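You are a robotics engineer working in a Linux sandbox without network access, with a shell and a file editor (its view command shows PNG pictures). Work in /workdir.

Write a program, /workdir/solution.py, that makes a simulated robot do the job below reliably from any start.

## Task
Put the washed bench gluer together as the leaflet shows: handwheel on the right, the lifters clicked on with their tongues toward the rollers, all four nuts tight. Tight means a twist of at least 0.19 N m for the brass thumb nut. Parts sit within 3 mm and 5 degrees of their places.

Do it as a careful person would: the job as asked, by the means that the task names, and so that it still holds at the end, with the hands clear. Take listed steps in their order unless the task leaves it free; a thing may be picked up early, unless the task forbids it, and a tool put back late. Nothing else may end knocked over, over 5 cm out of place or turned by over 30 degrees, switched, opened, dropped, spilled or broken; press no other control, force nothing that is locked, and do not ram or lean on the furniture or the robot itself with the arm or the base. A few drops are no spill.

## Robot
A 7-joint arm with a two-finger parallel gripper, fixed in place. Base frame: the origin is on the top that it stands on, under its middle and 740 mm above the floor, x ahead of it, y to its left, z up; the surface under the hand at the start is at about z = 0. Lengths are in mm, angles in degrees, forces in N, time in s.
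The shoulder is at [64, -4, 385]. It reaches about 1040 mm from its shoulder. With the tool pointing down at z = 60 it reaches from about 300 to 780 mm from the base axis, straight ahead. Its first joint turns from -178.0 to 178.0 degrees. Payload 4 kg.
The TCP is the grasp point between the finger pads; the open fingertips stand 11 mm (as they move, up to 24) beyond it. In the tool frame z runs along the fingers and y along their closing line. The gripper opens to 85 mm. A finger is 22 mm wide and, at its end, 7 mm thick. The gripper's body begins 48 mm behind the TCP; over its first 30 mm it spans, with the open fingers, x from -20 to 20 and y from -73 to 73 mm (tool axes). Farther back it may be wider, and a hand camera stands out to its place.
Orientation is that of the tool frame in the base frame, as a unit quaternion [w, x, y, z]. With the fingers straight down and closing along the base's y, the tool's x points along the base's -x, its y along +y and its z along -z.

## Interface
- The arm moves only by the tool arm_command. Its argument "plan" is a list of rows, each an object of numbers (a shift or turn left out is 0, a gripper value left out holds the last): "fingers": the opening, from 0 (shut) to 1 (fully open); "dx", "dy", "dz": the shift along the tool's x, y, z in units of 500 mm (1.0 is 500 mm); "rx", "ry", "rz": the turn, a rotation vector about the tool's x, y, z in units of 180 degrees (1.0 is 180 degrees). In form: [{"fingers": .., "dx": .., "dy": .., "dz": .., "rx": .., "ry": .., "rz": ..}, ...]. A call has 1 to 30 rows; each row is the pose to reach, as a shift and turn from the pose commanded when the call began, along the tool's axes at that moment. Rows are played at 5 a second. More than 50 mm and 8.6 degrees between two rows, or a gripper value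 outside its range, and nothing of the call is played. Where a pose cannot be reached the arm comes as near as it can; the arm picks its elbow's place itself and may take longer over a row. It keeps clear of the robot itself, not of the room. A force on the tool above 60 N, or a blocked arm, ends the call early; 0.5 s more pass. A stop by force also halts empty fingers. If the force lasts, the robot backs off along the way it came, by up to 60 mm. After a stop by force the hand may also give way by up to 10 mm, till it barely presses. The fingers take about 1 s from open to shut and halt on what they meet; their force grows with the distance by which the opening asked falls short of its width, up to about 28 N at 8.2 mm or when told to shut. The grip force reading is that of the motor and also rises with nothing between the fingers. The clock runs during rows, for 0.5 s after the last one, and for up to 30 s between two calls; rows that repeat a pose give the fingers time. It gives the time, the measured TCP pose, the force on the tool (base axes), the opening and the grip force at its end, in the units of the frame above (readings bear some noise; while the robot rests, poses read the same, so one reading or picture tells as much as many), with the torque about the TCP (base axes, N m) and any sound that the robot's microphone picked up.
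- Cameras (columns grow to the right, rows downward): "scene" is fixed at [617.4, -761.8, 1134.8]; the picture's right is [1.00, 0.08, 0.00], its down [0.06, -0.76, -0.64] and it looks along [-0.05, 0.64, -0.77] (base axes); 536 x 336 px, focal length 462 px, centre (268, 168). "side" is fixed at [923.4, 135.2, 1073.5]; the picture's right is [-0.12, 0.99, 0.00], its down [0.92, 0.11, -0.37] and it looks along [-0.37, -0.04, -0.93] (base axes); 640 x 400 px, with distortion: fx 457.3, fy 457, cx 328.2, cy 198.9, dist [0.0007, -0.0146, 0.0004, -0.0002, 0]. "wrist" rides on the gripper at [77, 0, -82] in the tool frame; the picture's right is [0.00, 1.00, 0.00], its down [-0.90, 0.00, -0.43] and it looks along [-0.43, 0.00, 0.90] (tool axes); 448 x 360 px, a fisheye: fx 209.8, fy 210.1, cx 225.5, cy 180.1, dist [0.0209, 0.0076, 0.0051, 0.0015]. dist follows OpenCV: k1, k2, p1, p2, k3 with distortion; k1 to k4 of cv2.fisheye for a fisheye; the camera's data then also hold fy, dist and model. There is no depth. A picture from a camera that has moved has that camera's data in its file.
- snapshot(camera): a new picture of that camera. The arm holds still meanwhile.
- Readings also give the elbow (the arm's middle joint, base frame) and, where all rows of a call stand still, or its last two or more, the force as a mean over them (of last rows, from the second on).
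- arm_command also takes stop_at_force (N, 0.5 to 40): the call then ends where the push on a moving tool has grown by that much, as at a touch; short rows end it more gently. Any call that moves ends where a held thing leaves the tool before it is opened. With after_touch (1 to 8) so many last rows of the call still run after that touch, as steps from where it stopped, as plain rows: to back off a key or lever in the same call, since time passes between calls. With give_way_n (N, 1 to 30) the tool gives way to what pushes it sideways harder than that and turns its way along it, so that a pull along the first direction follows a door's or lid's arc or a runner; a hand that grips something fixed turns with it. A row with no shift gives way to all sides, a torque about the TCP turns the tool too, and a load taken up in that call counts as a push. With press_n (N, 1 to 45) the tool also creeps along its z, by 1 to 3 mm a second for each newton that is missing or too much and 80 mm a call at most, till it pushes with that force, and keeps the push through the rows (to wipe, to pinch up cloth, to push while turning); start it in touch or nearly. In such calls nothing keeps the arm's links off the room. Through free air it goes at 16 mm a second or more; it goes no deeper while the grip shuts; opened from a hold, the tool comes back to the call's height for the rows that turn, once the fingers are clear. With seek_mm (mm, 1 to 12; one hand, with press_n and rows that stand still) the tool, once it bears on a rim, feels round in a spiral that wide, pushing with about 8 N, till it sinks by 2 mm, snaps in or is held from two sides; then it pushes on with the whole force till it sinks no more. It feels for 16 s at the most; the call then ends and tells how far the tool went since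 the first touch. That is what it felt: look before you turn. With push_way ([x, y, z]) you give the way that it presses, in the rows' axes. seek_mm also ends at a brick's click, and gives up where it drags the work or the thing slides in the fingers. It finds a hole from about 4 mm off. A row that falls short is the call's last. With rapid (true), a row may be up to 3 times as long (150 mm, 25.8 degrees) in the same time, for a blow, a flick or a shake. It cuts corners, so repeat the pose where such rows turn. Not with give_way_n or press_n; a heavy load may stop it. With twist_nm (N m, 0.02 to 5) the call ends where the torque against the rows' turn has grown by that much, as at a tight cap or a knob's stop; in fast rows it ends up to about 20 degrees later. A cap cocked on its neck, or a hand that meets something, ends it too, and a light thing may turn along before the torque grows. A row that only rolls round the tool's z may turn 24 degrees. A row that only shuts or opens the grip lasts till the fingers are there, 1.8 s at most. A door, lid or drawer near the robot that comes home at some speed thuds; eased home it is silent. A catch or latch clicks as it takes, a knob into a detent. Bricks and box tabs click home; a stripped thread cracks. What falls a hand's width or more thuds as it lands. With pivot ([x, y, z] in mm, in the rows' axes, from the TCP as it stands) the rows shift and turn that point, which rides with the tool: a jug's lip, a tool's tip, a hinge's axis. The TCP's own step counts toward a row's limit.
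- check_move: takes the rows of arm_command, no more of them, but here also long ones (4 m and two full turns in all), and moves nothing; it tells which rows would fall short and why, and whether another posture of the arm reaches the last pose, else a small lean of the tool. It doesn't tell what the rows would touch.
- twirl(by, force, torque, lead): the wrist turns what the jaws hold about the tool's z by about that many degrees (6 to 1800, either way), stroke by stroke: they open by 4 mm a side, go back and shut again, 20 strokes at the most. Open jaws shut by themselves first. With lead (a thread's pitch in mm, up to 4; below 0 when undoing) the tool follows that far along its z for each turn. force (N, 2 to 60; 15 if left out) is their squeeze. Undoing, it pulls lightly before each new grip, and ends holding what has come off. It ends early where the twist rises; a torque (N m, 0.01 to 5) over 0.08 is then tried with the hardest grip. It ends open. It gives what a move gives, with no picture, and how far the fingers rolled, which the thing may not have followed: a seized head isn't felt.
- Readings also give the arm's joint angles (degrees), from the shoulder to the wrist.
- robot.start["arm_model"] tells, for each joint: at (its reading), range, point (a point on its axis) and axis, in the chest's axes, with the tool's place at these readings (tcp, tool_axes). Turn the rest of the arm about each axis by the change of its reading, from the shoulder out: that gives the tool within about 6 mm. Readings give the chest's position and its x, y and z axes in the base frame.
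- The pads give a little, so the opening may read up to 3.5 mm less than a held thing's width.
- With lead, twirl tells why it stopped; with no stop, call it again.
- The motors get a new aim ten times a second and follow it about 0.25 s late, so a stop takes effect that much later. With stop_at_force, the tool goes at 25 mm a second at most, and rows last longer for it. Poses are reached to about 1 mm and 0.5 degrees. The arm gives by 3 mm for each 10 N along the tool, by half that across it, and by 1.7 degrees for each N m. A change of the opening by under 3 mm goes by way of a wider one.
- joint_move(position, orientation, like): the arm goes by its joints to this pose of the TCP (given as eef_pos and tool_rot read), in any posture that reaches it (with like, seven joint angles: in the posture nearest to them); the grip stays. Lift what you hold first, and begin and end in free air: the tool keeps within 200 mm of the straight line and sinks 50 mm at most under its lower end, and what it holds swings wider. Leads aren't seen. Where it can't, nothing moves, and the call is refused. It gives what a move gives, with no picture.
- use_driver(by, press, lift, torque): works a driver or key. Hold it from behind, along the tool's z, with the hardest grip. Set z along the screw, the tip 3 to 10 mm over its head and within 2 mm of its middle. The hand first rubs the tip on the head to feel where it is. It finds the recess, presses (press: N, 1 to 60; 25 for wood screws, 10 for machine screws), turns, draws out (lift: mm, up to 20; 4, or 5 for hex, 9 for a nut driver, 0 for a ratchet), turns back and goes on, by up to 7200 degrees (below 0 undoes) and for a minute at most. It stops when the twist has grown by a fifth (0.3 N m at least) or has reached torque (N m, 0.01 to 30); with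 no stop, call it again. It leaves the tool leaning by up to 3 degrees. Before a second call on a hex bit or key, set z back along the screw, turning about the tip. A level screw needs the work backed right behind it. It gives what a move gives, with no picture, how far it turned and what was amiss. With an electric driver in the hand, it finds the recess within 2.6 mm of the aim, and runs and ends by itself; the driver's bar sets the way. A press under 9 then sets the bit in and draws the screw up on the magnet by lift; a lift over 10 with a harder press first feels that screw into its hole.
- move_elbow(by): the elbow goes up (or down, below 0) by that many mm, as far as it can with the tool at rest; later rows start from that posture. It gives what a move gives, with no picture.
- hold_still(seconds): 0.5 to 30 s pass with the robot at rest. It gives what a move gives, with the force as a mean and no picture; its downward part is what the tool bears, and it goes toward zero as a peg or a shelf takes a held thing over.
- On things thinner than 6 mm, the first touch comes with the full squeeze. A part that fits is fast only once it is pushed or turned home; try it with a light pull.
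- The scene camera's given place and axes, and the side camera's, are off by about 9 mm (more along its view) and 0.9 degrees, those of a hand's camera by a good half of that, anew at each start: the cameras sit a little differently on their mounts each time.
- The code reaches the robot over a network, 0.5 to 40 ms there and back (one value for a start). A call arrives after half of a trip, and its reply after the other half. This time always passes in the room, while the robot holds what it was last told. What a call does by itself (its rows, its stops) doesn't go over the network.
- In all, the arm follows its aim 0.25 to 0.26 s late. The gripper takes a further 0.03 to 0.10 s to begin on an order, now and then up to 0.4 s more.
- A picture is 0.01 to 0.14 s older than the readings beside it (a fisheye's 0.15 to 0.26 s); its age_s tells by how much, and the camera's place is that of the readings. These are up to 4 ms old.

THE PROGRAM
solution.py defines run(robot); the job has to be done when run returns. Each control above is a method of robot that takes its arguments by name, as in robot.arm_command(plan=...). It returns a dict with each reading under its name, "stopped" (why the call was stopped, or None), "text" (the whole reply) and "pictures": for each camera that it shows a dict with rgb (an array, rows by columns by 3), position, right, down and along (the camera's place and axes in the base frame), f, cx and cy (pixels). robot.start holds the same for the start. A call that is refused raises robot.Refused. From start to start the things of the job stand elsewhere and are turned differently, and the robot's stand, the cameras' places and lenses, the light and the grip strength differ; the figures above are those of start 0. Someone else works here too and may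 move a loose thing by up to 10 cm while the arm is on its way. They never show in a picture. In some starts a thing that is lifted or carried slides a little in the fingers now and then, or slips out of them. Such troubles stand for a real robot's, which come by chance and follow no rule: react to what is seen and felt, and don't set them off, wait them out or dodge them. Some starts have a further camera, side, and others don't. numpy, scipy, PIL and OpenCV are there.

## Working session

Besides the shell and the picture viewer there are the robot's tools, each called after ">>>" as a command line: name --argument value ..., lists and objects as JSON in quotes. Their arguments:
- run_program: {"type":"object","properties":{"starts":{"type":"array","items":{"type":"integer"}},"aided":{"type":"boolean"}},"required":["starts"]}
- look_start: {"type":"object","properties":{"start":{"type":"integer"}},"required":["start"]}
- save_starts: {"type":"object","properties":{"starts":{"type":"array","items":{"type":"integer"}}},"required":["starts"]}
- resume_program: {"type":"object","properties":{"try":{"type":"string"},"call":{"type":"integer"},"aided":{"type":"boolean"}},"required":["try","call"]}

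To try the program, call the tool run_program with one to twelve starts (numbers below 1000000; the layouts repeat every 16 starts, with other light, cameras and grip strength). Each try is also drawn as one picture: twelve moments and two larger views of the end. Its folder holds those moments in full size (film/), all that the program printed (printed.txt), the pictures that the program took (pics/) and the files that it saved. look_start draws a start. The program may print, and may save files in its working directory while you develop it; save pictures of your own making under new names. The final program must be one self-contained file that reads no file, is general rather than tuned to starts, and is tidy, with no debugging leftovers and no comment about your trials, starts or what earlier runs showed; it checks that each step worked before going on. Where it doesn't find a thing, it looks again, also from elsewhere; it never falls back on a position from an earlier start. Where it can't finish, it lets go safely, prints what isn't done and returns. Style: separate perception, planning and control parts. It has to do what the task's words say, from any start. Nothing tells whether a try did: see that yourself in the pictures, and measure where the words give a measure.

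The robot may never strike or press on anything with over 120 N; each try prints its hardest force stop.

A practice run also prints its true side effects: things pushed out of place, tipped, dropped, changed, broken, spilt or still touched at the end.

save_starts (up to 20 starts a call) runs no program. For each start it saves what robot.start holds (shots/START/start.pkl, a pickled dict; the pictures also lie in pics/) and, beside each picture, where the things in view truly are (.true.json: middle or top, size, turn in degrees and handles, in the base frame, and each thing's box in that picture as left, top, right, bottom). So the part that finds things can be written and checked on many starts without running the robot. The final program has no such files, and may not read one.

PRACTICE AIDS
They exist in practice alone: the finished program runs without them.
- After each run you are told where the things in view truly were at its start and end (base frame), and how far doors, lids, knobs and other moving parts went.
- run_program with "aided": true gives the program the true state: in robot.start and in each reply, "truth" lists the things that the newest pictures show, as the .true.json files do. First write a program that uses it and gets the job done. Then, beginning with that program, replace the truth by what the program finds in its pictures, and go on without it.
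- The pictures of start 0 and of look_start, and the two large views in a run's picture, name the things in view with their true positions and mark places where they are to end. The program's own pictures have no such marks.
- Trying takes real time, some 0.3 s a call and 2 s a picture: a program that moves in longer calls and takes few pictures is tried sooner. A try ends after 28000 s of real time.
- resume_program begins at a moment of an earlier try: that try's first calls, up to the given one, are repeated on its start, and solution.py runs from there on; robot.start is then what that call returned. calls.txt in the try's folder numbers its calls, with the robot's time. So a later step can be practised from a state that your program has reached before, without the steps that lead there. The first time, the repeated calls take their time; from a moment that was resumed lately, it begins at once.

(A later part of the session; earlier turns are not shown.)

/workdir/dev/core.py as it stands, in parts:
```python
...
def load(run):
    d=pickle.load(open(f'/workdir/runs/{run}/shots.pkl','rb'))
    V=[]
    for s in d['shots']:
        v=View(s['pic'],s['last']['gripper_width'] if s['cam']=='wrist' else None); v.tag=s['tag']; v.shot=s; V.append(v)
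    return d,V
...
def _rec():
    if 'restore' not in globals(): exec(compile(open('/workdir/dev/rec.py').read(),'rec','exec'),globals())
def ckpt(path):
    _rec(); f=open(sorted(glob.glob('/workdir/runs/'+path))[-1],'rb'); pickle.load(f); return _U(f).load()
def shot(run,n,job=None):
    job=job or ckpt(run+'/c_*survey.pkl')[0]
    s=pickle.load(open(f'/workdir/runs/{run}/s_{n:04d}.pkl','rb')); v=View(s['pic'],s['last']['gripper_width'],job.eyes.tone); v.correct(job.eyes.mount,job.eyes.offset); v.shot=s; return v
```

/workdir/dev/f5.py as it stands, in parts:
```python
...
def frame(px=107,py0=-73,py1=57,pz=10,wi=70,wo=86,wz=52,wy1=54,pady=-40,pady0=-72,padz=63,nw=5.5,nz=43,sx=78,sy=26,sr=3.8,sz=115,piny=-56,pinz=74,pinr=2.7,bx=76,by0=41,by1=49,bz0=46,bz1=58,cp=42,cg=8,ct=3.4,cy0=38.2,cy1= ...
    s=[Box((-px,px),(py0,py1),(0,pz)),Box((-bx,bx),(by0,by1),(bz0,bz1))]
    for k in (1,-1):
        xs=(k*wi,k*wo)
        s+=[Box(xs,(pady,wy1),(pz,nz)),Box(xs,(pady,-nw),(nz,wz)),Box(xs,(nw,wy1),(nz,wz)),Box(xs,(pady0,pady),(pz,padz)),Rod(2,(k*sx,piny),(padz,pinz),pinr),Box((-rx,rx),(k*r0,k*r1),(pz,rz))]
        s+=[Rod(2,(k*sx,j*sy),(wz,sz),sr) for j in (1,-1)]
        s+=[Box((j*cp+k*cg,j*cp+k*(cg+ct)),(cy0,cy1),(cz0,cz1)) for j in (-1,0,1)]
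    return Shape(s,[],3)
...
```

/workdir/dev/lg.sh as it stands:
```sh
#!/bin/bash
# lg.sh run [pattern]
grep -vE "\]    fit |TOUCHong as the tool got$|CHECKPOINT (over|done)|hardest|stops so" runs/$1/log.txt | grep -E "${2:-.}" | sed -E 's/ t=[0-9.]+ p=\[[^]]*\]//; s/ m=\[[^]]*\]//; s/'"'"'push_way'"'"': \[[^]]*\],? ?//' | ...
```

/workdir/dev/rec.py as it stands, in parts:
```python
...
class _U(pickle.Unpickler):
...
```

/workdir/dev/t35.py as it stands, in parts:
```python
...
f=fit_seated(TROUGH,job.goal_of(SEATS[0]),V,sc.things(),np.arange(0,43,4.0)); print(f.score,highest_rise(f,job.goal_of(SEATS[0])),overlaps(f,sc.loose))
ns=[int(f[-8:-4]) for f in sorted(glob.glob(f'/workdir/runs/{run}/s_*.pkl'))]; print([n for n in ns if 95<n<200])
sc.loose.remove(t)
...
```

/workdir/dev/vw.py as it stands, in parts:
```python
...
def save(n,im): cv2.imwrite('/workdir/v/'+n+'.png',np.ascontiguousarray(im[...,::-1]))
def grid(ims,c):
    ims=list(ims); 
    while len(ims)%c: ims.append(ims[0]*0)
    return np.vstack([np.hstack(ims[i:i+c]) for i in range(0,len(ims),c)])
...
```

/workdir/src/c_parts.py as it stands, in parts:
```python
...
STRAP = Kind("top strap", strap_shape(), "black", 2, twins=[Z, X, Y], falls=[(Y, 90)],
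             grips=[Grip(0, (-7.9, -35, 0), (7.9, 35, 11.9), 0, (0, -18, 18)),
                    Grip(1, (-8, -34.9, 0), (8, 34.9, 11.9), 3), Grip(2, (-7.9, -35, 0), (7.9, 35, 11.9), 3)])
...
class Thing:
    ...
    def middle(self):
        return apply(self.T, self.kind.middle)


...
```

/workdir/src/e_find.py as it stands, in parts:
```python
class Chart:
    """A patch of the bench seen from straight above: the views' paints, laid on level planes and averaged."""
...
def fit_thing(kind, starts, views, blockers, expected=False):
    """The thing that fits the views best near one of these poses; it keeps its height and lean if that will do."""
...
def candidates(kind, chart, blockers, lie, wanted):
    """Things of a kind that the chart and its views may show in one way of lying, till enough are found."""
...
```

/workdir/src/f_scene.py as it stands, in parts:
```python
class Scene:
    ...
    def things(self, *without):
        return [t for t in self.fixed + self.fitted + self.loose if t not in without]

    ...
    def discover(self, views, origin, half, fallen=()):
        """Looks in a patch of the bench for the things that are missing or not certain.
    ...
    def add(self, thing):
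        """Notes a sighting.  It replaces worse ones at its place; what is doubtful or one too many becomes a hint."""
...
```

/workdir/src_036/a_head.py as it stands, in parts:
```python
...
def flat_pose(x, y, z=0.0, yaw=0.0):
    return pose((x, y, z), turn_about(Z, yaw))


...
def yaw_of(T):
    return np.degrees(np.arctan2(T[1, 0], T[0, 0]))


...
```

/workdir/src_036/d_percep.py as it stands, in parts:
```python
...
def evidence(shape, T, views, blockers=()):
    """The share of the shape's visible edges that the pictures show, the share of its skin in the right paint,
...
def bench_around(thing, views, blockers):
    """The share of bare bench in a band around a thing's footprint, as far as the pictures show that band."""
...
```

```bash
cd /workdir; sed -n 200,240p src/c_parts.py; sh dev/lg.sh 039_start3 | grep -v elbow | sed -n '/\[9[3-9][0-9]\]/,$p' | cut -c1-190 | head -70
```

```text
        self.shape, self.setbacks, self.missed_from = kind.shape, 0, []

    @property
    def trust(self):
        return self.score - 0.2 * self.setbacks

    @property
    def middle(self):
        return apply(self.T, self.kind.middle)


def gap(shape, T, thing, horizon):
    """The least distance between a shape at T and a thing, up to horizon."""
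    into = inverse(thing.T) @ T
    if np.linalg.norm(into[:3, 3]) > shape.radius + thing.shape.radius + horizon:
        return horizon
    low, high = thing.shape.low - horizon, thing.shape.high + horizon
    corners = apply(into, shape.corners)
    if (corners.min(0) > high).any() or (corners.max(0) < low).any():
        return horizon
    P = apply(into, shape.hull)
    P = P[((P > low) & (P < high)).all(1)]
    if not len(P):
        return horizon
    Q = apply(inverse(into), thing.shape.hull)
    Q = Q[((Q > shape.low - horizon) & (Q < shape.high + horizon)).all(1)]
    return min(thing.shape.clearance(P).min(), shape.clearance(Q).min(initial=horizon))


def overlaps(thing, others):
    """Whether a good share of a thing would lie inside another one, or that one inside it."""
    def share(a, b):
        return np.mean(b.shape.clearance(apply(inverse(b.T) @ a.T, a.shape.skin)) < 1.0)

    def clash(other):
        if other.kind is thing.kind and thing.kind.count == 1:
            return np.linalg.norm(other.middle - thing.middle) < 0.5 * thing.kind.length
        return gap(thing.shape, thing.T, other, 1) < 0 and max(share(thing, other), share(other, thing)) > 0.3

    return any(map(clash, others))
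[930] held 0.84 w 23.8 force [-0.2  0.5 -1.4]
[935] down [-0.35  0.06 -0.49] []
[941] confirm 0.79 rise 0.36 1.17
[956] hover top strap [291.73 -46.66   5.64] moved 0.88 0.35 score 0.88
[959] short -6.1 stopped in row 4: the force on the tool changed by as much as was asked; the commanded pose now lies on the row's line, as far along as the tool got
[965] TROUBLE the fingers missed the top strap
Trying again, as the fingers missed the top strap.
[970] hover top strap [180.54 201.36   5.71] moved 0.48 0.21 score 0.86
[976] grip 15.9 15.8 off [ 0.58 -0.54  0.2 ] force 23.2
[979] held 0.9 w 15.9 force [ 0.3  0.6 -1. ]
[984] put down at -0.08 [ 0.5  0.5 -0.6] eased 0.0 [0. 0. 1.]
[992] hover top strap [368.59  58.     5.92] moved 1.21 0.83 score 0.75
[998] grip 16.0 15.8 off [-1.    0.15 -0.62] force 22.8
[1001] held 0.9 w 16.0 force [-0.3  0.8 -0.9]
[1003] DROP top strap [136.54 -14.61 145.53]
   [1004] arm_comm 3 {} f=[0.4, 0.2, -0.4] w=31.7 q7=-4 heard: thud
[1005] TROUBLE dropped for practice
Trying again, as dropped for practice.
[1027] search top strap [356.25 -38.82   0.  ] [349.94 -32.39  28.86]
[1042] found 0.73 [345.7  -31.93  21.78] [ 0.01 -0.01 -1.  ]
[1047] hover top strap [345.34 -32.11  21.81] moved 0.4 0.37 score 0.8
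[1051] grip 70.0 69.8 off [ 0.74 -0.06 -0.17] force 22.9
[1054] held 0.86 w 70.0 force [ 1.3  0.3 -1.5]
[1066] held 0.76 w 70.0 force [ 0.   0.  -0.9]
[1071] down [ 0.36  0.17 -2.55] []
[1072] rub -2.75
[1078] confirm 0.7 rise -3.2 0.5
[1082] confirm 0.75 rise -2.7 0.7
[1098] hover top strap [296.14 -37.76  10.94] moved 7.98 2.31 score 0.7
[1102] hover top strap [291.92 -45.48   5.94] moved 15.98 89.96 score 0.84
[1106] hover top strap [291.8  -46.38   5.91] moved 0.92 0.15 score 0.83
[1109] short -4.99 stopped in row 4: the force on the tool changed by as much as was asked; the commanded pose now lies on the row's line, as far along as the tool got
[1115] TROUBLE the fingers missed the top strap
Trying again, as the fingers missed the top strap.
[1121] hover top strap [292.55 -44.61   5.92] moved 1.67 0.68 score 0.82
[1124] short -6.76 stopped in row 4: the force on the tool changed by as much as was asked; the commanded pose now lies on the row's line, as far along as the tool got
[1129] TROUBLE the fingers missed the top strap
Trying again, as the fingers missed the top strap.
[1196] hover top strap [291.62 -47.52   5.94] moved 1.84 0.07 score 0.91
[1202] grip 15.9 15.8 off [ 0.7  -1.9   0.98] force 22.9
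[1205] held 0.82 w 15.9 force [ 0.1  0.3 -1.1]
[1210] put down at -0.39 [ 0.6  0.4 -0.4] eased 15.02 [0. 0. 1.]
[1218] hover top strap [368.03  54.48   5.91] moved 2.44 0.48 score 0.86
[1224] grip 16.1 15.8 off [ 0.52  0.23 -0.81] force 22.7
[1227] held 0.93 w 16.1 force [ 0.   0.4 -1. ]
[1232] DROP top strap [141.81  -0.34 110.78]
[1234] TROUBLE dropped for practice
Trying again, as dropped for practice.
[1262] search top strap [342.18 -44.07   0.  ] None
[1277] found 0.39 [368.75  60.69   6.23] [-0.04 -0.02 -1.  ]
[1279] confirm 0.16 rise -0.59 0.25
[1286] confirm 0.16 rise 1.07 1.1
[1291] confirm 0.16 rise 1.31 0.76
[1355] TROUBLE no top strap is to be seen
Trying again, as no top strap is to be seen.
Traceback (most recent call last):
  File "solution.py", line 2350, in place
    goal = self.fetch(seat)
  File "solution.py", line 2209, in fetch
    thing = self.choose(seat)
  File "solution.py", line 2204, in choose
    return min(self.eyes.locate(seat.kind), key=rank)
               ~~~~~~~~~~~~~~~~^^^^^^^^^^^
  File "solution.py", line 2019, in locate
    raise Trouble(f"no {kind.name} is to be seen")
<run_path>.Trouble: no top strap is to be seen
During handling of the above exception, another exception occurred:
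Traceback (most recent call last):
  File "solution.py", line 2498, in run
    try: end = main(r) or end
```

```bash
cd /workdir; grep -E "^ *\[(95[0-9]|96[0-5]|112[0-9]|119[6-9]|120[0-2])\]" runs/039_start3/log.txt | cut -c1-230; cd dev; cat > t45.py <<'E'
from core import *
run='039_start3'
job,_=ckpt(run+'/c_*done8.pkl')
print(job.scene.frame.T[:3,3], yaw_of(job.scene.frame.T))
ims=[]
fs=sorted(glob.glob(f'/workdir/runs/{run}/s_*.pkl')); ns=[int(f[-8:-4]) for f in fs]; print([n for n in ns if n>940])
for n in [956,1121]+[n for n in ns if 1234<n<1280][:7]:
    v=shot(run,n,job); im=v.rgb.astype(np.uint8).copy(); cv2.putText(im,str(n),(4,16),0,.5,(255,255,0),1); ims.append(im)
    print(n,[(t['name'],t['centre'],t.get('yaw'),t.get('tilt')) for t in v.shot['truth'] or [] if 'strap' in t['name']])
save('a',grid(ims,3))
E
python t45.py
```

```text
[954] elbow 20 20 miss 4.5 off 58.85 room [343.53 142.95 249.36] q [ 38.  48.  16. 131.  25.  25.  24.]
[956] hover top strap [291.73 -46.66   5.64] moved 0.88 0.35 score 0.88
   [959] arm_comm 4 {'stop_at_force': 4.0} t=1461.5 p=[294.5, -37.3, 34.0] f=[0.7, 0.0, -0.3] m=[0.01, 0.0, -0.01] w=31.7 q7=22 stopped in row 4: TOUCHong as the tool got
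[959] short -6.1 stopped in row 4: the force on the tool changed by as much as was asked; the commanded pose now lies on the row's line, as far along as the tool got
[962] elbow 17 17 miss 11.35 off 77.69 room [249.76 211.24 174.49] q [-26.  42. -20. 131.  34.  24.  90.]
[965] TROUBLE the fingers missed the top strap
[1121] hover top strap [292.55 -44.61   5.92] moved 1.67 0.68 score 0.82
   [1124] arm_comm 5 {'stop_at_force': 4.0} t=1713.3 p=[289.4, -57.4, 34.1] f=[-0.9, 0.6, 0.6] m=[0.01, 0.01, -0.01] w=31.7 q7=16 stopped in row 4: TOUCHong as the tool got
[1124] short -6.76 stopped in row 4: the force on the tool changed by as much as was asked; the commanded pose now lies on the row's line, as far along as the tool got
[1127] elbow 19 19 miss 8.4 off 33.51 room [287.31 197.26 177.77] q [ -3.  41.  12. 130. -19.  23. -29.]
[1129] TROUBLE the fingers missed the top strap
[1196] hover top strap [291.62 -47.52   5.94] moved 1.84 0.07 score 0.91
[1202] grip 15.9 15.8 off [ 0.7  -1.9   0.98] force 22.9
[ 442.12 -144.67    0.01] 134.95135700955686
[941, 947, 952, 956, 965, 970, 979, 992, 1001, 1012, 1018, 1027, 1032, 1037, 1042, 1047, 1054, 1066, 1078, 1082, 1087, 1092, 1098, 1102, 1106, 1115, 1121, 1129, 1133, 1137, 1141, 1145, 1150, 1154, 1158, 1162, 1166, 1170, 1174, 1179, 1183, 1187, 1191, 1196, 1205, 1218, 1227, 1243, 1253, 1262, 1266, 1271, 1277, 1279, 1286, 1291, 1296, 1301, 1305, 1310, 1314, 1318, 1322, 1326, 1330, 1334, 1339, 1343, 1347, 1351, 1355, 1360, 1364, 1368, 1373, 1377, 1381, 1385, 1389, 1393, 1397, 1403, 1408, 1412, 1416]
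956 [('black top strap', [292.0, -46.0, 6.0], 164.0, 0), ('black top strap', [181.0, 201.0, 6.0], -73.0, 0)]
1121 [('black top strap', [292.0, -46.0, 6.0], 164.0, 0), ('black top strap', [497.0, -201.0, 90.0], 135.0, 1)]
1243 [('black top strap', [368.0, 61.0, 6.0], 73.0, 180), ('black top strap', [497.0, -201.0, 90.0], 135.0, 1)]
1253 [('black top strap', [368.0, 61.0, 6.0], 73.0, 180), ('black top strap', [497.0, -201.0, 90.0], 135.0, 1)]
1262 [('black top strap', [368.0, 61.0, 6.0], 73.0, 180), ('black top strap', [497.0, -201.0, 90.0], 135.0, 1)]
1266 [('black top strap', [368.0, 61.0, 6.0], 73.0, 180), ('black top strap', [497.0, -201.0, 90.0], 135.0, 1)]
1271 [('black top strap', [368.0, 61.0, 6.0], 73.0, 180), ('black top strap', [497.0, -201.0, 90.0], 135.0, 1)]
1277 [('black top strap', [368.0, 61.0, 6.0], 73.0, 180), ('black top strap', [497.0, -201.0, 90.0], 135.0, 1)]
1279 [('black top strap', [368.0, 61.0, 6.0], 73.0, 180), ('black top strap', [497.0, -201.0, 90.0], 135.0, 1)]
```

View /workdir/v/a.png

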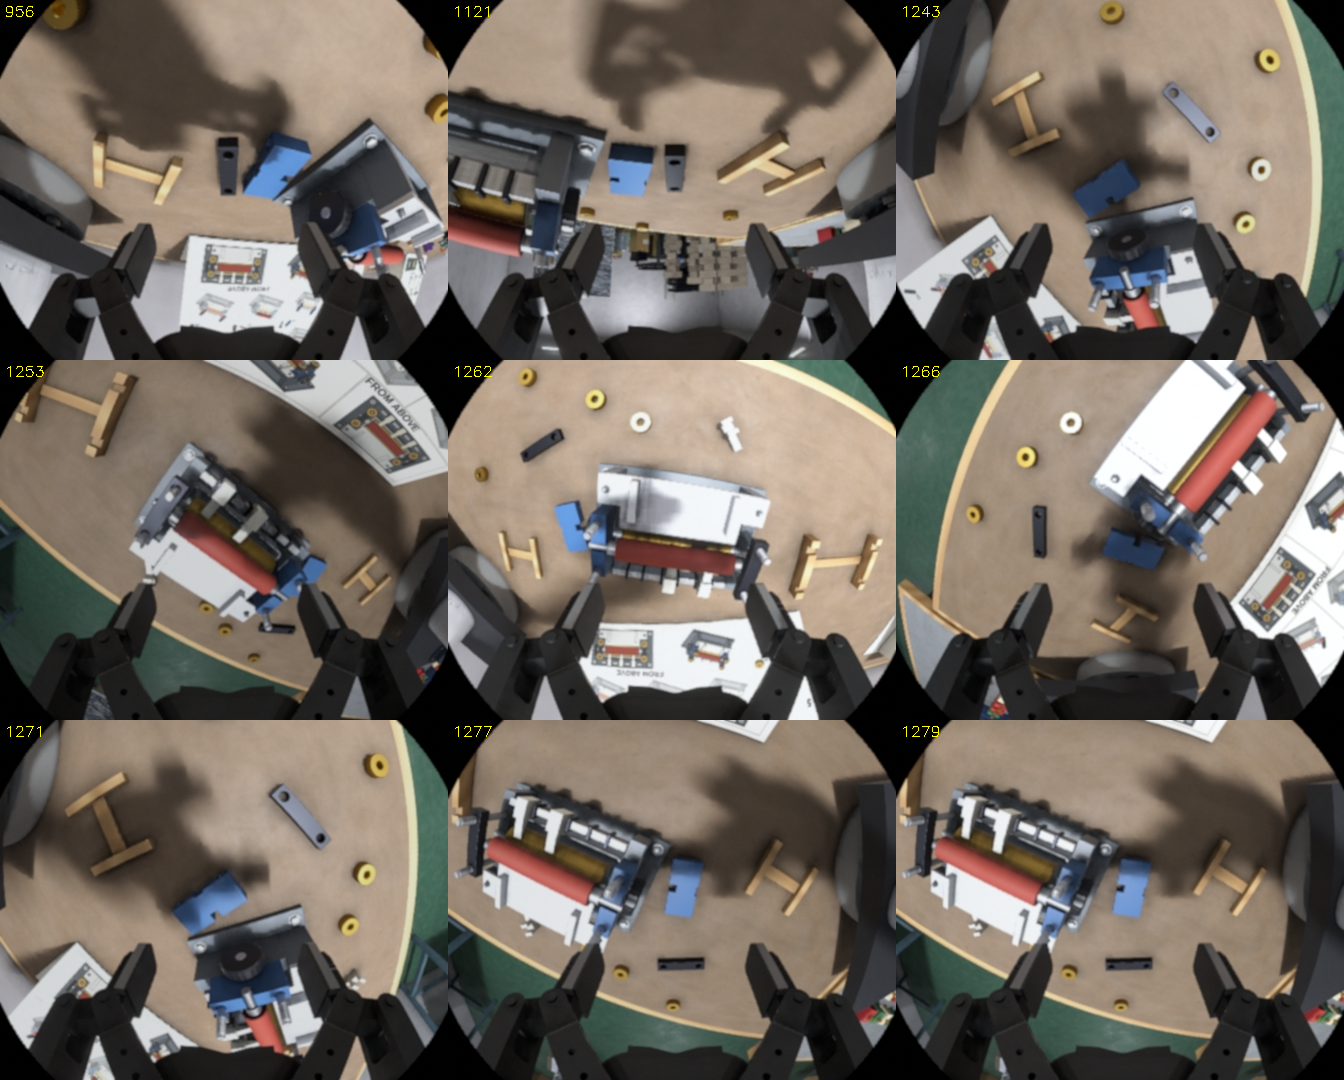

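```bash
cd /workdir; sed -n 1,248p src/d_percep.py | grep -n "def \|^class " ; grep -n "def evidence" -A48 src/d_percep.py; grep -n "def paints" -B2 -A32 src/d_percep.py; grep -n "def bench_around" -A16 src/*.py | cut -d- -f3-; cd dev; cat > t46.py <<'E'
from core import *
run='039_start3'
job,_=ckpt(run+'/c_*done9.pkl'); sc=job.scene
print([(t.kind.name,t.middle.round(),round(t.score,2)) for t in sc.loose])
known=[t for t in sc.things() if t.kind is not STRAP or t in sc.fitted]
T=flat_pose(368.3,60.8,0,73+0)
for n in [1243,1262,1266,1271,1277,1279]:
    v=shot(run,n,job)
    for yaw in (0,90):
        f=fit_thing(STRAP,[T@flat_pose(0,0,0,yaw)],[v],known)
        print(n,yaw,round(f.score,2),f.middle,np.round(evidence(STRAP.shape,f.T,[v],known),2),round(bench_around(f,[v],known),2))
E
python t46.py
```

```text
7:def tones(rgb):
13:def bench_tone(rgb):
24:def paint_maps(rgb, bench):
40:def sample(image, uv, how=cv2.INTER_LINEAR):
47:class View:
50:    def __init__(self, picture, opening=None, bench=None):
61:    def correct(self, mount, offset, margin=3):
75:    def paints(self):
79:    def paint_at(self, paint, uv):
83:    def slopes(self):
89:    def project(self, P, camera=None):
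102:    def silhouette(self, solids, T, margin):
109:    def sees(self, P, blockers=()):
122:def visible_edges(shape, T, view, blockers):
140:def measure_edges(view, W, along, reach):
158:def edge_answers(view, slopes, W, along):
167:def slide_to_fit(shape, T, view, moves, blockers=()):
177:def level_shifts(span, step):
182:def fit_pose(shape, T, views, slack, blockers=(), reaches=(4, 3, 2, 1.5), axes=np.eye(3), pivot=None):
212:def evidence(shape, T, views, blockers=()):
238:def bench_around(thing, views, blockers):
212:def evidence(shape, T, views, blockers=()):
213-    """The share of the shape's visible edges that the pictures show, the share of its skin in the right paint,
214-    and the share of it that the best view shows at all."""
215-    found = total = painted = skin = shown = 0.0
216-    for view in views:
217-        P, along, weight = visible_edges(shape, T, view, blockers)
218-        if len(P) < 5:
219-            continue
220-        play = np.clip(0.8 * view.focus[0] / np.linalg.norm(view.eye - apply(T, P.mean(0))), 1.0, 1.6)
221-        _, offset, contrast = measure_edges(view, apply(T, P), along @ T[:3, :3].T, 2.0 * play)
222-        found += (weight * ramp(contrast, 0.04, 0.1) * ramp(np.abs(offset) / play, 1.3, 0.6)).sum()
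223-        total += weight.sum()
224-        eye = apply(inverse(T), view.eye)
225-        facing = (unit(eye - shape.skin) * shape.skin_normals).sum(1)
226-        front = np.flatnonzero(facing > 0.15)
227-        front = front[~shape.hides(eye, shape.skin[front])]
228-        seen = front[view.sees(apply(T, shape.skin[front]), blockers)]
229-        shown = max(shown, facing[seen].sum() / (facing[front].sum() + 1e-9))
230-        area = facing / ((shape.skin - eye) ** 2).sum(1)
231-        for paint in set(shape.paint[seen]):
232-            i = seen[shape.paint[seen] == paint]
233-            painted += area[i] @ view.paint_at(paint, view.project(apply(T, shape.skin[i])))
234-            skin += area[i].sum()
235-    return found / (total + 3.0), painted / (skin + 1e-12), shown
236-
237-
238-def bench_around(thing, views, blockers):
239-    """The share of bare bench in a band around a thing's footprint, as far as the pictures show that band."""
240-    corners = apply(thing.T, thing.shape.corners)[:, :2]
241-    x, y = np.meshgrid(*[np.arange(a - 10, b + 10, 3.0) for a, b in zip(corners.min(0), corners.max(0))])
242-    outside = (np.c_[x.ravel(), y.ravel(), np.ones(x.size)] @ ConvexHull(corners).equations.T).max(1)
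243-    band = np.c_[x.ravel(), y.ravel(), np.zeros(x.size)][(outside > 4) & (outside < 10)]
244-    bare = seen = 0.1 * len(band)
245-    for view in views:
246-        shown = band[view.sees(band, [thing] + [t for t in blockers if t.kind is not LEAFLET])]
247-        bare, seen = bare + view.paint_at("bench", view.project(shown)).sum(), seen + len(shown)
248-    return bare / seen
73-
74-    @functools.cached_property
75:    def paints(self):
76-        maps = paint_maps(self.rgb, bench_tone(self.rgb) if self.bench is None else self.bench)
77-        return {paint: (255 * m).astype(np.uint8) for paint, m in maps.items()}
78-
79-    def paint_at(self, paint, uv):
80-        return sample(self.paints[paint], uv) / 255
81-
82-    @functools.cached_property
83-    def slopes(self):
84-        """The products xx, xy and yy of the colours' relative slopes."""
85-        soft = cv2.GaussianBlur(self.rgb, (0, 0), 0.8)
86-        gx, gy = (cv2.Sobel(soft, -1, *d) / 8 / (soft.mean(2, keepdims=True) + 40) for d in ((1, 0), (0, 1)))
87-        return np.dstack([(gx * gx).mean(2), (gx * gy).mean(2), (gy * gy).mean(2)])
88-
89-    def project(self, P, camera=None):
90-        camera = self.pose if camera is None else camera
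91-        Q = (P - camera[:3, 3]) @ camera[:3, :3]
92-        k = self.dist
93-        if self.fisheye:
94-            r = np.hypot(Q[..., 0], Q[..., 1]) + 1e-9
95-            a = np.minimum(np.arctan2(r, Q[..., 2]), 1.45)
96-            scale = a * np.polyval([k[3], k[2], k[1], k[0], 1], a * a) / r
97-        else:
98-            depth = np.maximum(Q[..., 2], 1.0)
99-            scale = np.polyval([k[4], k[1], k[0], 1], np.minimum((Q[..., :2] ** 2).sum(-1) / depth ** 2, 1.0)) / depth
100-        return Q[..., :2] * scale[..., None] * self.focus + self.centre
101-
102-    def silhouette(self, solids, T, margin):
103-        mask = np.zeros(self.rgb.shape[:2], np.uint8)
104-        for solid in solids:
105-            uv = np.clip(self.project(apply(T, solid.wire)), -3000, 3000)
106-            cv2.fillConvexPoly(mask, cv2.convexHull(uv.round().astype(np.int32)), 1)
107-        return cv2.dilate(mask, np.ones((2 * margin + 1,) * 2, np.uint8))
src/d_percep.py:238:def bench_around(thing, views, blockers):
    """The share of bare bench in a band around a thing's footprint, as far as the pictures show that band."""
    corners = apply(thing.T, thing.shape.corners)[:, :2]
    x, y = np.meshgrid(*[np.arange(a - 10, b + 10, 3.0) for a, b in zip(corners.min(0), corners.max(0))])
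    outside = (np.c_[x.ravel(), y.ravel(), np.ones(x.size)] @ ConvexHull(corners).equations.T).max(1)
    band = np.c_[x.ravel(), y.ravel(), np.zeros(x.size)][(outside > 4) & (outside < 10)]
    bare = seen = 0.1 * len(band)
    for view in views:
        shown = band[view.sees(band, [thing] + [t for t in blockers if t.kind is not LEAFLET])]
        bare, seen = bare + view.paint_at("bench", view.project(shown)).sum(), seen + len(shown)
    return bare / seen
[('thumb nut', array([465.,  50.,   6.]), np.float64(0.92)), ('thumb nut', array([412., 154.,   6.]), np.float64(0.88)), ('thumb nut', array([490., -11.,   6.]), np.float64(0.91)), ('thumb nut', array([248., 120.,   6.]), np.float64(0.87)), ('sheet lifter', array([568., -85.,  12.]), np.float64(0.78)), ('roller rest', array([ 637., -360.,   14.]), np.float64(0.87)), ('feed table rest', array([204., -22.,   6.]), np.float64(0.68)), ('top strap', array([296., -45.,   8.]), np.float64(0.67))]
1243 0 0.35 [367.96  60.2    5.96] [0.72 0.29 1.  ] 0.99
1243 90 0.0 [368.34  60.79   5.95] [0.   0.09 1.  ] 0.84
1262 0 0.71 [369.33  59.58   5.91] [0.71 0.69 1.  ] 1.0
1262 90 0.01 [367.95  61.25   5.95] [0.03 0.24 1.  ] 0.89
1266 0 0.88 [368.36  61.01   5.91] [0.88 0.71 1.  ] 1.0
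1266 90 0.0 [367.13  61.16   5.95] [0.01 0.25 1.  ] 0.87
1271 0 0.58 [368.88  60.36   5.99] [0.79 0.37 1.  ] 0.98
1271 90 0.0 [368.02  60.88   5.95] [0.   0.12 1.  ] 0.84
1277 0 0.89 [368.55  61.16   5.93] [0.89 0.64 1.  ] 1.0
1277 90 0.02 [369.23  65.53   5.96] [0.05 0.27 1.  ] 0.82
1279 0 0.89 [368.54  61.26   5.93] [0.89 0.63 1.  ] 1.0
1279 90 0.02 [370.41  65.13   5.96] [0.04 0.27 1.  ] 0.83
```

```bash
cd /workdir; sed -n 1,40p src/d_percep.py; cat src/e_search.py; cd dev; cat > t47.py <<'E'
from core import *
run='039_start3'
job,_=ckpt(run+'/c_*done9.pkl'); sc=job.scene
sc.loose=[t for t in sc.loose if t.kind is not STRAP]
known=sc.things()
V={n:shot(run,n,job) for n in [1243,1253,1262,1266,1271,1277]}
for ns in ([1243],[1266,1271,1277],[1266],[1277]):
    views=[V[n] for n in ns]
    ch=Chart(views,flat_pose(342,-44),(170,170),2.5,sc.fixed+sc.fitted)
    for lie in range(STRAP.distinct_lies):
        c=candidates(STRAP,ch,known,lie,1)
        print(ns,lie,[(t.middle.round(),round(t.score,2)) for t in c])
E
python t47.py
```

```text
# ================================================================== perception

CAMERA_MOUNT = pose((77, 0, -82), turn_about(Y, -25.55) @ turn_about(Z, 90))


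def tones(rgb):
    """Each pixel's warmth, greenness and lightness, as logarithms: light and colour cast only shift them."""
    log = np.log(rgb + 6)
    return np.stack([log[..., 0] - log[..., 2], log[..., 1] - (log[..., 0] + log[..., 2]) / 2, log[..., 1]], -1)


def bench_tone(rgb):
    """The tones of the bench: the warmest of the common browns among these pixels."""
    found = tones(rgb.reshape(-1, 3))
    found = found[(np.abs(found[:, 1]) < 0.1) & (found[:, 2] > np.log(45))]
    counts, edges = np.histogram(found[:, 0], 70, (0.05, 0.75))
    counts = np.convolve(counts, np.hanning(11), "same")
    peaks = (counts >= np.roll(counts, 1)) & (counts >= np.roll(counts, -1)) & (counts >= 0.4 * counts.max())
    found = found[np.abs(found[:, 0] - edges[:-1][peaks][-1]) < 0.07]
    return np.r_[np.median(found[:, :2], 0), np.percentile(found[:, 2], 70)] if len(found) else np.array([0.3, 0, 4.9])


def paint_maps(rgb, bench):
    """How much each pixel looks like each paint, judged against the bench's tones."""
    warm, green, light = np.moveaxis(tones(cv2.GaussianBlur(rgb, (0, 0), 0.7)) - bench.astype(np.float32), -1, 0)
    blue = ramp(-warm, 0.5, 0.72) * ramp(green, 0.25, 0.15)
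    grey = ramp(-warm, 0.09, 0.18) * ramp(-warm, 0.8, 0.6) * ramp(np.abs(green), 0.18, 0.1)
    glint = ramp(rgb[..., :2].min(2), 225, 245)
    return {"blue": blue, "grey": grey, "steel": grey,
            "bench": ramp(np.abs(warm), 0.2, 0.1) * ramp(np.abs(green), 0.1, 0.05),
            "black": grey * (0.4 * ramp(light, 0.3, 0.0) + 0.6 * ramp(light, -0.3, -0.65)),
            "white": grey * ramp(light, -0.65, -0.3),
            "paper": grey * ramp(light, 0.05, 0.35),
            "brass": np.maximum(ramp(warm, 0.25, 0.45) * ramp(green, 0.02, 0.08), 0.6 * glint),
            "red": ramp(warm, 0.2, 0.4) * ramp(green, -0.08, -0.18),
            "wood": ramp(warm, 0.06, 0.16) * ramp(warm, 0.7, 0.5) * ramp(green, -0.08, -0.03)}


def sample(image, uv, how=cv2.INTER_LINEAR):


def changes(before, after, place):
    """How much each pixel of a view differs from an earlier view from nearly the same spot; shade counts less."""
    marks = place + 50.0 * np.array(list(itertools.product((-1, 1), repeat=3)))
    warp = np.linalg.lstsq(np.c_[after.project(marks), np.ones(8)], before.project(marks), rcond=None)[0].T
    aligned = cv2.warpAffine(before.rgb, warp, after.clear.shape[::-1], flags=cv2.INTER_LINEAR | cv2.WARP_INVERSE_MAP)
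    old, new = (tones(cv2.GaussianBlur(rgb, (0, 0), 0.8)) for rgb in (aligned, after.rgb))
    new -= np.median((new - old)[after.clear > 0], 0)
    near = np.ones((3, 3), np.uint8)
    more, less = (new - cv2.dilate(old, near)) / (0.12, 0.08, 0.2), (cv2.erode(old, near) - new) / (0.12, 0.08, 0.4)
    return ramp(np.maximum(more, less).max(2), 0.3, 0.9)


def paint_votes(kind, view, known, changed=None):
    """How much each pixel speaks for (up to 0.6) or against (down to -0.4) a thing not yet known being seen there."""
    paint = view.paints[kind.paint] / 255
    if changed is not None:
        return (changed * (0.25 + 0.75 * paint) - 0.4).astype(np.float32)
    greys = {"grey", "steel", "white", "black", "paper"}
    alike = greys if kind.paint in greys else {kind.paint}
    explained = sum(view.silhouette([s for s in t.shape.solids if s.paint in alike], t.T, 1) for t in known) > 0
    return np.where(explained & (paint > 0.4), 0.15 * (paint - 0.4), paint - 0.4).astype(np.float32)


class Volume:
    """A block of space in cells: each one's distance from the known things, and each view's vote on it."""

    def __init__(self, views, votes, low, high, cell, known):
        self.views, self.low, self.cell = views, np.asarray(low, float), cell
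        steps = [np.arange(a, b + cell, cell) for a, b in zip(low, high)]
        self.points = np.stack(np.meshgrid(*steps, indexing="ij"), -1)
        self.size = self.points.shape[:3]
        chunks = np.array_split(self.points.reshape(-1, 3), self.points.size // 12000 + 1)
        self.free = np.concatenate([np.min([P[:, 2]] + [t.shape.clearance(apply(inverse(t.T), P)) for t in known], 0)
                                    for P in chunks])
        self.votes = np.vstack([np.transpose([v.sees(P, known) * sample(m, v.project(P)) for v, m in zip(views, votes)])
                                for P in chunks]).astype(np.float32)

    def best_place(self, kind):
        """The middle of the lump of this kind's size that has the strongest votes, or None if they are too weak."""
        votes = (self.votes.mean(1) * (self.free > 0)).reshape(self.size)
        votes = gaussian_filter(votes, 5 / self.cell, mode="constant")
        if votes.max() < 0.15 + 0.0015 * kind.length:
            return None
        place, strong = self.points[np.unravel_index(votes.argmax(), self.size)], self.points[votes > votes.max() - 0.2]
        for _ in range(4):
            place = strong[np.linalg.norm(strong - place, axis=1) < 0.6 * kind.length].mean(0)
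        return place

    def merit(self, P, N, R, middles):
        """How well a skin with normals, turned by each R about each middle, fits the votes and rests on something."""
        W = P @ R.transpose(0, 2, 1) + middles[:, None]
        cells = np.rint((W - self.low) / self.cell).astype(np.int32)
        index = np.ravel_multi_index(np.moveaxis(cells, -1, 0), self.size, mode="clip")
        outside = ((cells < 0) | (cells >= self.size)).any(2)
        toward = unit(np.array([v.eye for v in self.views]) - middles[:, None]) @ R
        facing = np.maximum(N @ toward.transpose(0, 2, 1), 0)
        free = self.free[index]
        buried, afloat = ramp(-free / self.cell, 0.5, 2).mean(1), ramp(free.min(1) / self.cell, 1, 4)
        return 4 * (facing * self.votes[index]).mean((1, 2)) - outside.mean(1) - 2 * buried - 0.2 * afloat


def likeliest_place(kind, views, votes, around, known):
    """Where near a point of the bench the votes put a thing, or None."""
    if not views:
        return None
    return Volume(views, votes, (*around[:2] - 170, 3), (*around[:2] + 170, 130), 6.0, known).best_place(kind)


def alike_poses(kind, A, B):
    """Whether two poses put a thing in nearly the same room."""
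    marks = kind.shape.corners if kind.spin is None else np.outer((-12, 12), kind.spin) + kind.middle
    misses = (np.linalg.norm(apply(A @ twin, marks) - apply(B, marks), axis=1).max() for twin in kind.twins)
    return min(misses) < 4 + 0.04 * kind.length


def likely_poses(kind, volume, place, count):
    """Unlike poses near a place that suit a volume's votes and its views' edges.

    They are found by climbing from many random ones in ever finer stages, each given as the step's size, the
    blur of the edges (0: edges don't count yet) and how many poses go on.  The hollow trough counts as a full box.
    """
    stages = ((0.25, 0, 1800), (0.17, 0, 1200), (0.13, 3.0, 600), (0.08, 2.0, 300), (0.05, 1.5, 300), (0.03, 1.0, 300))
    rng, shape = np.random.default_rng(0), kind.shape
    bulk = Shape([Box(*zip(shape.low, shape.high))]) if kind is TROUGH else shape
    skin = rng.permutation(np.flatnonzero(bulk.paint == kind.paint))[:110]
    edges = rng.permutation(len(shape.points))[:70]
    P, N = bulk.skin[skin] - kind.middle, bulk.skin_normals[skin]
    extent = np.linalg.norm(P, axis=1).max()

    def merit(R, middles, slopes):
        turns = R.transpose(0, 2, 1)
        W, along = (shape.points[edges] - kind.middle) @ turns + middles[:, None], shape.tangents[edges] @ turns
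        answers = sum(edge_answers(view, s, W, along).mean(1) for view, s in zip(volume.views, slopes))
        return volume.merit(P, N, R, middles) + 3 * answers / len(volume.views)

    R = Rotation.from_quat(rng.normal(size=(2400, 4))).as_matrix()
    middles = place + rng.normal(size=(2400, 3)) * 0.25 * extent
    for step, blur, keep in stages:
        slopes = [cv2.GaussianBlur(view.slopes, (0, 0), blur) for view in volume.views] if blur else []
        merits = merit(R, middles, slopes)
        for _ in range(8):
            turned = Rotation.from_rotvec(step * rng.normal(size=middles.shape)).as_matrix() @ R
            moved = middles + 0.5 * step * extent * rng.normal(size=middles.shape)
            tried = merit(turned, moved, slopes)
            better = tried > merits
            R[better], middles[better], merits[better] = turned[better], moved[better], tried[better]
        best = np.argsort(-merits)[:keep]
        R, middles = R[best], middles[best]
    poses = []
    for T in (pose(middle, turned) @ pose(-kind.middle) for middle, turned in zip(middles, R)):
        if len(poses) < count and not any(alike_poses(kind, T, other) for other in poses):
            poses.append(T)
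    return poses


def fit_anyhow(kind, place, views, votes, known):
    """The thing near a place that fits the views best, however it may lie on or against the known things."""
    half = np.linalg.norm(kind.shape.high - kind.shape.low) * 0.6 + 12
    low, high = place - half, place + half
    low[2], high[2] = max(low[2], -6), min(high[2], 170)
    near = [t for t in known if t.shape.clearance(apply(inverse(t.T), [place]))[0] < half + 80]
    volume = Volume(views, votes, low, high, max(half / 24, 2.0), near)

    def fit(T, reaches=(4, 3, 2.5, 2, 1.5, 1.5)):
        T = fit_pose(kind.shape, T, views, (5, 5, 5, 12, 12, 12), near, reaches, pivot=kind.middle)
        room = min([apply(T, kind.shape.corners)[:, 2].min()] + [gap(kind.shape, T, t, 10.0) for t in near])
        return Thing(kind, T, judge(kind, T, views, near, True) * ramp(room, -7, -2) * ramp(room, 12, 4))

    tries = sorted((fit(T, (5, 4, 3, 2)) for T in likely_poses(kind, volume, place, 30)), key=likelihood, reverse=True)
    flips = [tries[0].T @ kind.turned(axis, 180) for axis in (X, Y, Z) if kind.spin is not Z]
    best = max(map(fit, [t.T for t in tries[:6]] + flips), key=likelihood)
    nudges = [nudge for axis in (X, Y, Z, -X, -Y, -Z) for nudge in (pose(0.08 * half * axis), kind.turned(axis, 14))]
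    for _ in range(4):
        if best.score < 0.75:
            nudged = max((fit(best.T @ nudge) for nudge in nudges), key=likelihood)
            if likelihood(nudged) < 1.03 * likelihood(best):
                break
            best = nudged
    return best
[1243] 0 [(array([368.,  60.,   6.]), np.float64(0.35)), (array([338., -70.,   6.]), np.float64(0.05)), (array([317., -58.,   6.]), np.float64(0.0))]
[1243] 1 [(array([367.,  62.,   8.]), np.float64(0.35)), (array([322., -43.,   8.]), np.float64(0.0)), (array([339., -70.,   8.]), np.float64(0.06))]
[1266, 1271, 1277] 0 [(array([369.,  60.,   6.]), np.float64(0.81))]
[1266, 1271, 1277] 1 [(array([367.,  59.,   8.]), np.float64(0.56)), (array([304., -51.,   8.]), np.float64(0.05)), (array([337., -84.,   8.]), np.float64(0.09))]
[1266] 0 [(array([368.,  61.,   6.]), np.float64(0.87))]
[1266] 1 [(array([369.,  59.,   8.]), np.float64(0.58)), (array([342., -62.,   8.]), np.float64(0.29)), (array([305., -50.,   8.]), np.float64(0.03))]
[1277] 0 [(array([369.,  61.,   6.]), np.float64(0.9))]
[1277] 1 [(array([368.,  59.,   8.]), np.float64(0.68)), (array([335., -91.,   8.]), np.float64(0.15)), (array([319., -50.,   8.]), np.float64(0.04))]
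```

```bash
cd /workdir/dev; ls ../runs/039_start3/d_*; cat > t48.py <<'E'
from core import *
import core
core._rec()
d=core._U(open('/workdir/runs/039_start3/d_1277.pkl','rb')).load()
print([(t.kind.name,t.middle.round(),round(t.score,2),t.setbacks) for t in d['known']])
print(d['place'],len(d['views']))
job,_=ckpt('039_start3/c_*done9.pkl'); sc=job.scene
sc.loose=[t for t in d['known'][len(sc.fixed)+len(sc.fitted):]]
sc.dropped.add(STRAP)
sc.discover(d['views'],flat_pose(*d['place'][:2]),(170,170),[STRAP])
print([(t.kind.name,t.middle.round(),round(t.score,2),t.setbacks) for t in sc.loose])
print([(t.kind.name,t.middle.round(),round(t.score,2),t.setbacks) for t in sc.hints])
E
python t48.py; grep -vE "elbow|fit " ../runs/039_start3/log.txt | sed -n '/\[1232\]/,/\[1360\]/p' | cut -c1-200
```

```text
../runs/039_start3/d_0282.pkl
../runs/039_start3/d_1042.pkl
../runs/039_start3/d_1277.pkl
[("robot's stand", array([  0.,  50., 220.]), 1.0, 0), ("robot's post", array([-70., 175., 501.]), 1.0, 0), ('frame', array([ 448., -139.,   58.]), np.float64(0.81), 0), ('leaflet', array([ 310., -389.,  133.]), np.float64(0.56), 0), ('glue trough', array([ 442., -145.,   24.]), 1.0, 0), ('glue roller', array([ 442., -145.,   48.]), 1.0, 0), ('sheet lifter', array([ 418., -169.,   60.]), 1.0, 0), ('sheet lifter', array([ 447., -199.,   60.]), 1.0, 0), ('feed table', array([ 474., -113.,   72.]), 1.0, 0), ('bearing block', array([ 497., -200.,   69.]), 1.0, 0), ('bearing block', array([387., -89.,  69.]), 1.0, 0), ('feed roller', array([ 442., -145.,   81.]), 1.0, 0), ('top strap', array([ 497., -200.,   92.]), 1.0, 0), ('thumb nut', array([466.,  50.,   6.]), np.float64(0.9), 0), ('thumb nut', array([413., 154.,   6.]), np.float64(0.91), 0), ('thumb nut', array([491., -11.,   6.]), np.float64(0.9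), 0), ('thumb nut', array([248., 121.,   6.]), np.float64(0.88), 0), ('sheet lifter', array([568., -85.,  12.]), np.float64(0.78), np.int64(2)), ('roller rest', array([ 637., -360.,   14.]), np.float64(0.87), np.int64(0)), ('feed table rest', array([203., -24.,   6.]), np.float64(0.72), np.int64(0)), ('sheet lifter', array([386.,  55.,  19.]), np.float64(0.74), 0)]
[342.18 -44.07  20.  ] 3
[('thumb nut', array([466.,  50.,   6.]), np.float64(0.9), 0), ('thumb nut', array([413., 154.,   6.]), np.float64(0.91), 0), ('thumb nut', array([491., -11.,   6.]), np.float64(0.9), 0), ('thumb nut', array([248., 121.,   6.]), np.float64(0.88), 0), ('sheet lifter', array([568., -85.,  12.]), np.float64(0.78), np.int64(2)), ('roller rest', array([ 637., -360.,   14.]), np.float64(0.87), np.int64(0)), ('feed table rest', array([203., -24.,   6.]), np.float64(0.72), np.int64(0)), ('sheet lifter', array([386.,  55.,  19.]), np.float64(0.74), 0)]
[('roller rest', array([ 509., -271.,   16.]), np.float64(0.47), 0), ('sheet lifter', array([311., 240.,  12.]), np.float64(0.5), 0), ('sheet lifter', array([402., 156.,  12.]), np.float64(0.43), 0), ('sheet lifter', array([502., 131.,  12.]), np.float64(0.42), 0), ('sheet lifter', array([304., 245.,  12.]), np.float64(0.47), 0), ('sheet lifter', array([301., 201.,  12.]), np.float64(0.36), 0), ('sheet lifter', array([333., 181.,  12.]), np.float64(0.34), 0), ('sheet lifter', array([307., 244.,  13.]), np.float64(0.47), 0), ('sheet lifter', array([339., 224.,  12.]), np.float64(0.46), 0), ('sheet lifter', array([255., 233.,  12.]), np.float64(0.33), 0), ('sheet lifter', array([367., 206.,  10.]), np.float64(0.53), 1), ('sheet lifter', array([367., 206.,  10.]), np.float64(0.53), 0), ('sheet lifter', array([382., 154.,  13.]), np.float64(0.46), 0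), ('sheet lifter', array([396., 164.,  21.]), np.float64(0.38), 0), ('sheet lifter', array([379., 144.,  12.]), np.float64(0.46), 0), ('sheet lifter', array([ 480., -505.,   12.]), np.float64(0.33), 0), ('sheet lifter', array([265., 214.,  12.]), np.float64(0.4), 0), ('sheet lifter', array([218., 420.,  12.]), np.float64(0.37), 0), ('roller rest', array([181., 345.,  14.]), np.float64(0.48), 0), ('sheet lifter', array([378., 199.,  12.]), np.float64(0.34), 0), ('sheet lifter', array([321., 234.,  12.]), np.float64(0.56), 0), ('sheet lifter', array([392., 159.,  13.]), np.float64(0.38), 0), ('sheet lifter', array([394., 164.,  12.]), np.float64(0.32), 0), ('sheet lifter', array([381., 147.,  12.]), np.float64(0.4), 0), ('sheet lifter', array([347., 160.,  12.]), np.float64(0.34), 0), ('sheet lifter', array([ 475., -514.,   12.]), np.float64(0.39), 0), ('sheet lifter', array([ 475., -514.,   12.]), np.float64(0.39), 0), ('sheet lifter', array([219., 421.,  12.]), np.float64(0.36), 0), ('sheet lifter', array([ 475., -514.,   12.]), np.float64(0.39), 0), ('sheet lifter', array([219., 421.,  12.]), np.float64(0.36), 0), ('sheet lifter', array([560., -99.,  21.]), np.float64(0.33), 0), ('roller rest', array([283., 257.,  14.]), np.float64(0.3), 0), ('sheet lifter', array([399., 169.,  21.]), np.float64(0.43), 0), ('sheet lifter', array([398., 173.,  12.]), np.float64(0.41), 0), ('sheet lifter', array([376., 205.,  12.]), np.float64(0.34), 0), ('sheet lifter', array([379., 210.,  12.]), np.float64(0.31), 0), ('sheet lifter', array([381., 198.,  12.]), np.float64(0.38), 0), ('sheet lifter', array([ 460., -541.,   12.]), np.float64(0.34), 0), ('sheet lifter', array([ 490., -484.,   12.]), np.float64(0.34), 0), ('sheet lifter', array([321., 234.,  12.]), np.float64(0.3), 0), ('sheet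 lifter', array([ 460., -541.,   12.]), np.float64(0.34), 0), ('sheet lifter', array([ 490., -484.,   12.]), np.float64(0.34), 0), ('sheet lifter', array([301., 248.,  12.]), np.float64(0.32), 0), ('sheet lifter', array([380., 199.,  12.]), np.float64(0.31), 0), ('sheet lifter', array([ 490., -484.,   12.]), np.float64(0.34), 0), ('sheet lifter', array([ 490., -484.,   12.]), np.float64(0.34), 0), ('sheet lifter', array([307., 250.,  12.]), np.float64(0.45), 0), ('sheet lifter', array([255., 238.,  12.]), np.float64(0.37), 0), ('sheet lifter', array([312., 247.,  12.]), np.float64(0.32), 0), ('sheet lifter', array([427., -24.,  21.]), np.float64(0.35), 0), ('feed roller', array([ 592., -373.,   31.]), np.float64(0.47), 0), ('sheet lifter', array([ 503., -472.,   12.]), np.float64(0.36), 0), ('top strap', array([345., -25.,   8.]), np.float64(0.31), 0), ('top strap', array([292., -46.,   6.]), np.float64(0.69), np.int64(1)), ('top strap', array([345., -36.,   7.]), np.float64(0.58), 0)]
[1232] DROP top strap [141.81  -0.34 110.78]
[1234] TROUBLE dropped for practice
Trying again, as dropped for practice.
[1262] search top strap [342.18 -44.07   0.  ] None
[1277] found 0.39 [368.75  60.69   6.23] [-0.04 -0.02 -1.  ]
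[1279] confirm 0.16 rise -0.59 0.25
[1286] confirm 0.16 rise 1.07 1.1
[1291] confirm 0.16 rise 1.31 0.76
[1355] TROUBLE no top strap is to be seen
Trying again, as no top strap is to be seen.
Traceback (most recent call last):
  File "solution.py", line 2350, in place
    goal = self.fetch(seat)
  File "solution.py", line 2209, in fetch
    thing = self.choose(seat)
  File "solution.py", line 2204, in choose
    return min(self.eyes.locate(seat.kind), key=rank)
               ~~~~~~~~~~~~~~~~^^^^^^^^^^^
  File "solution.py", line 2019, in locate
    raise Trouble(f"no {kind.name} is to be seen")
<run_path>.Trouble: no top strap is to be seen

During handling of the above exception, another exception occurred:

Traceback (most recent call last):
  File "solution.py", line 2498, in run
    try: end = main(r) or end
               ~~~~^^^
  File "solution.py", line 2554, in run
    try: job.fit(seat)
         ~~~~~~~^^^^^^
  File "solution.py", line 2369, in fit
    self.place(seat)
    ~~~~~~~~~~^^^^^^
  File "solution.py", line 2355, in place
    log("TROUBLE", trouble)
    ~~~^^^^^^^^^^^^^^^^^^^^
  File "solution.py", line 2431, in log
    if TROUBLES[0] > TROUBLES[1]: raise RuntimeError(f'gave up: {a}')
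                                  ^^^^^^^^^^^^^^^^^^^^^^^^^^^^^^^^^^^
RuntimeError: gave up: ('TROUBLE', Trouble('no top strap is to be seen'))
```

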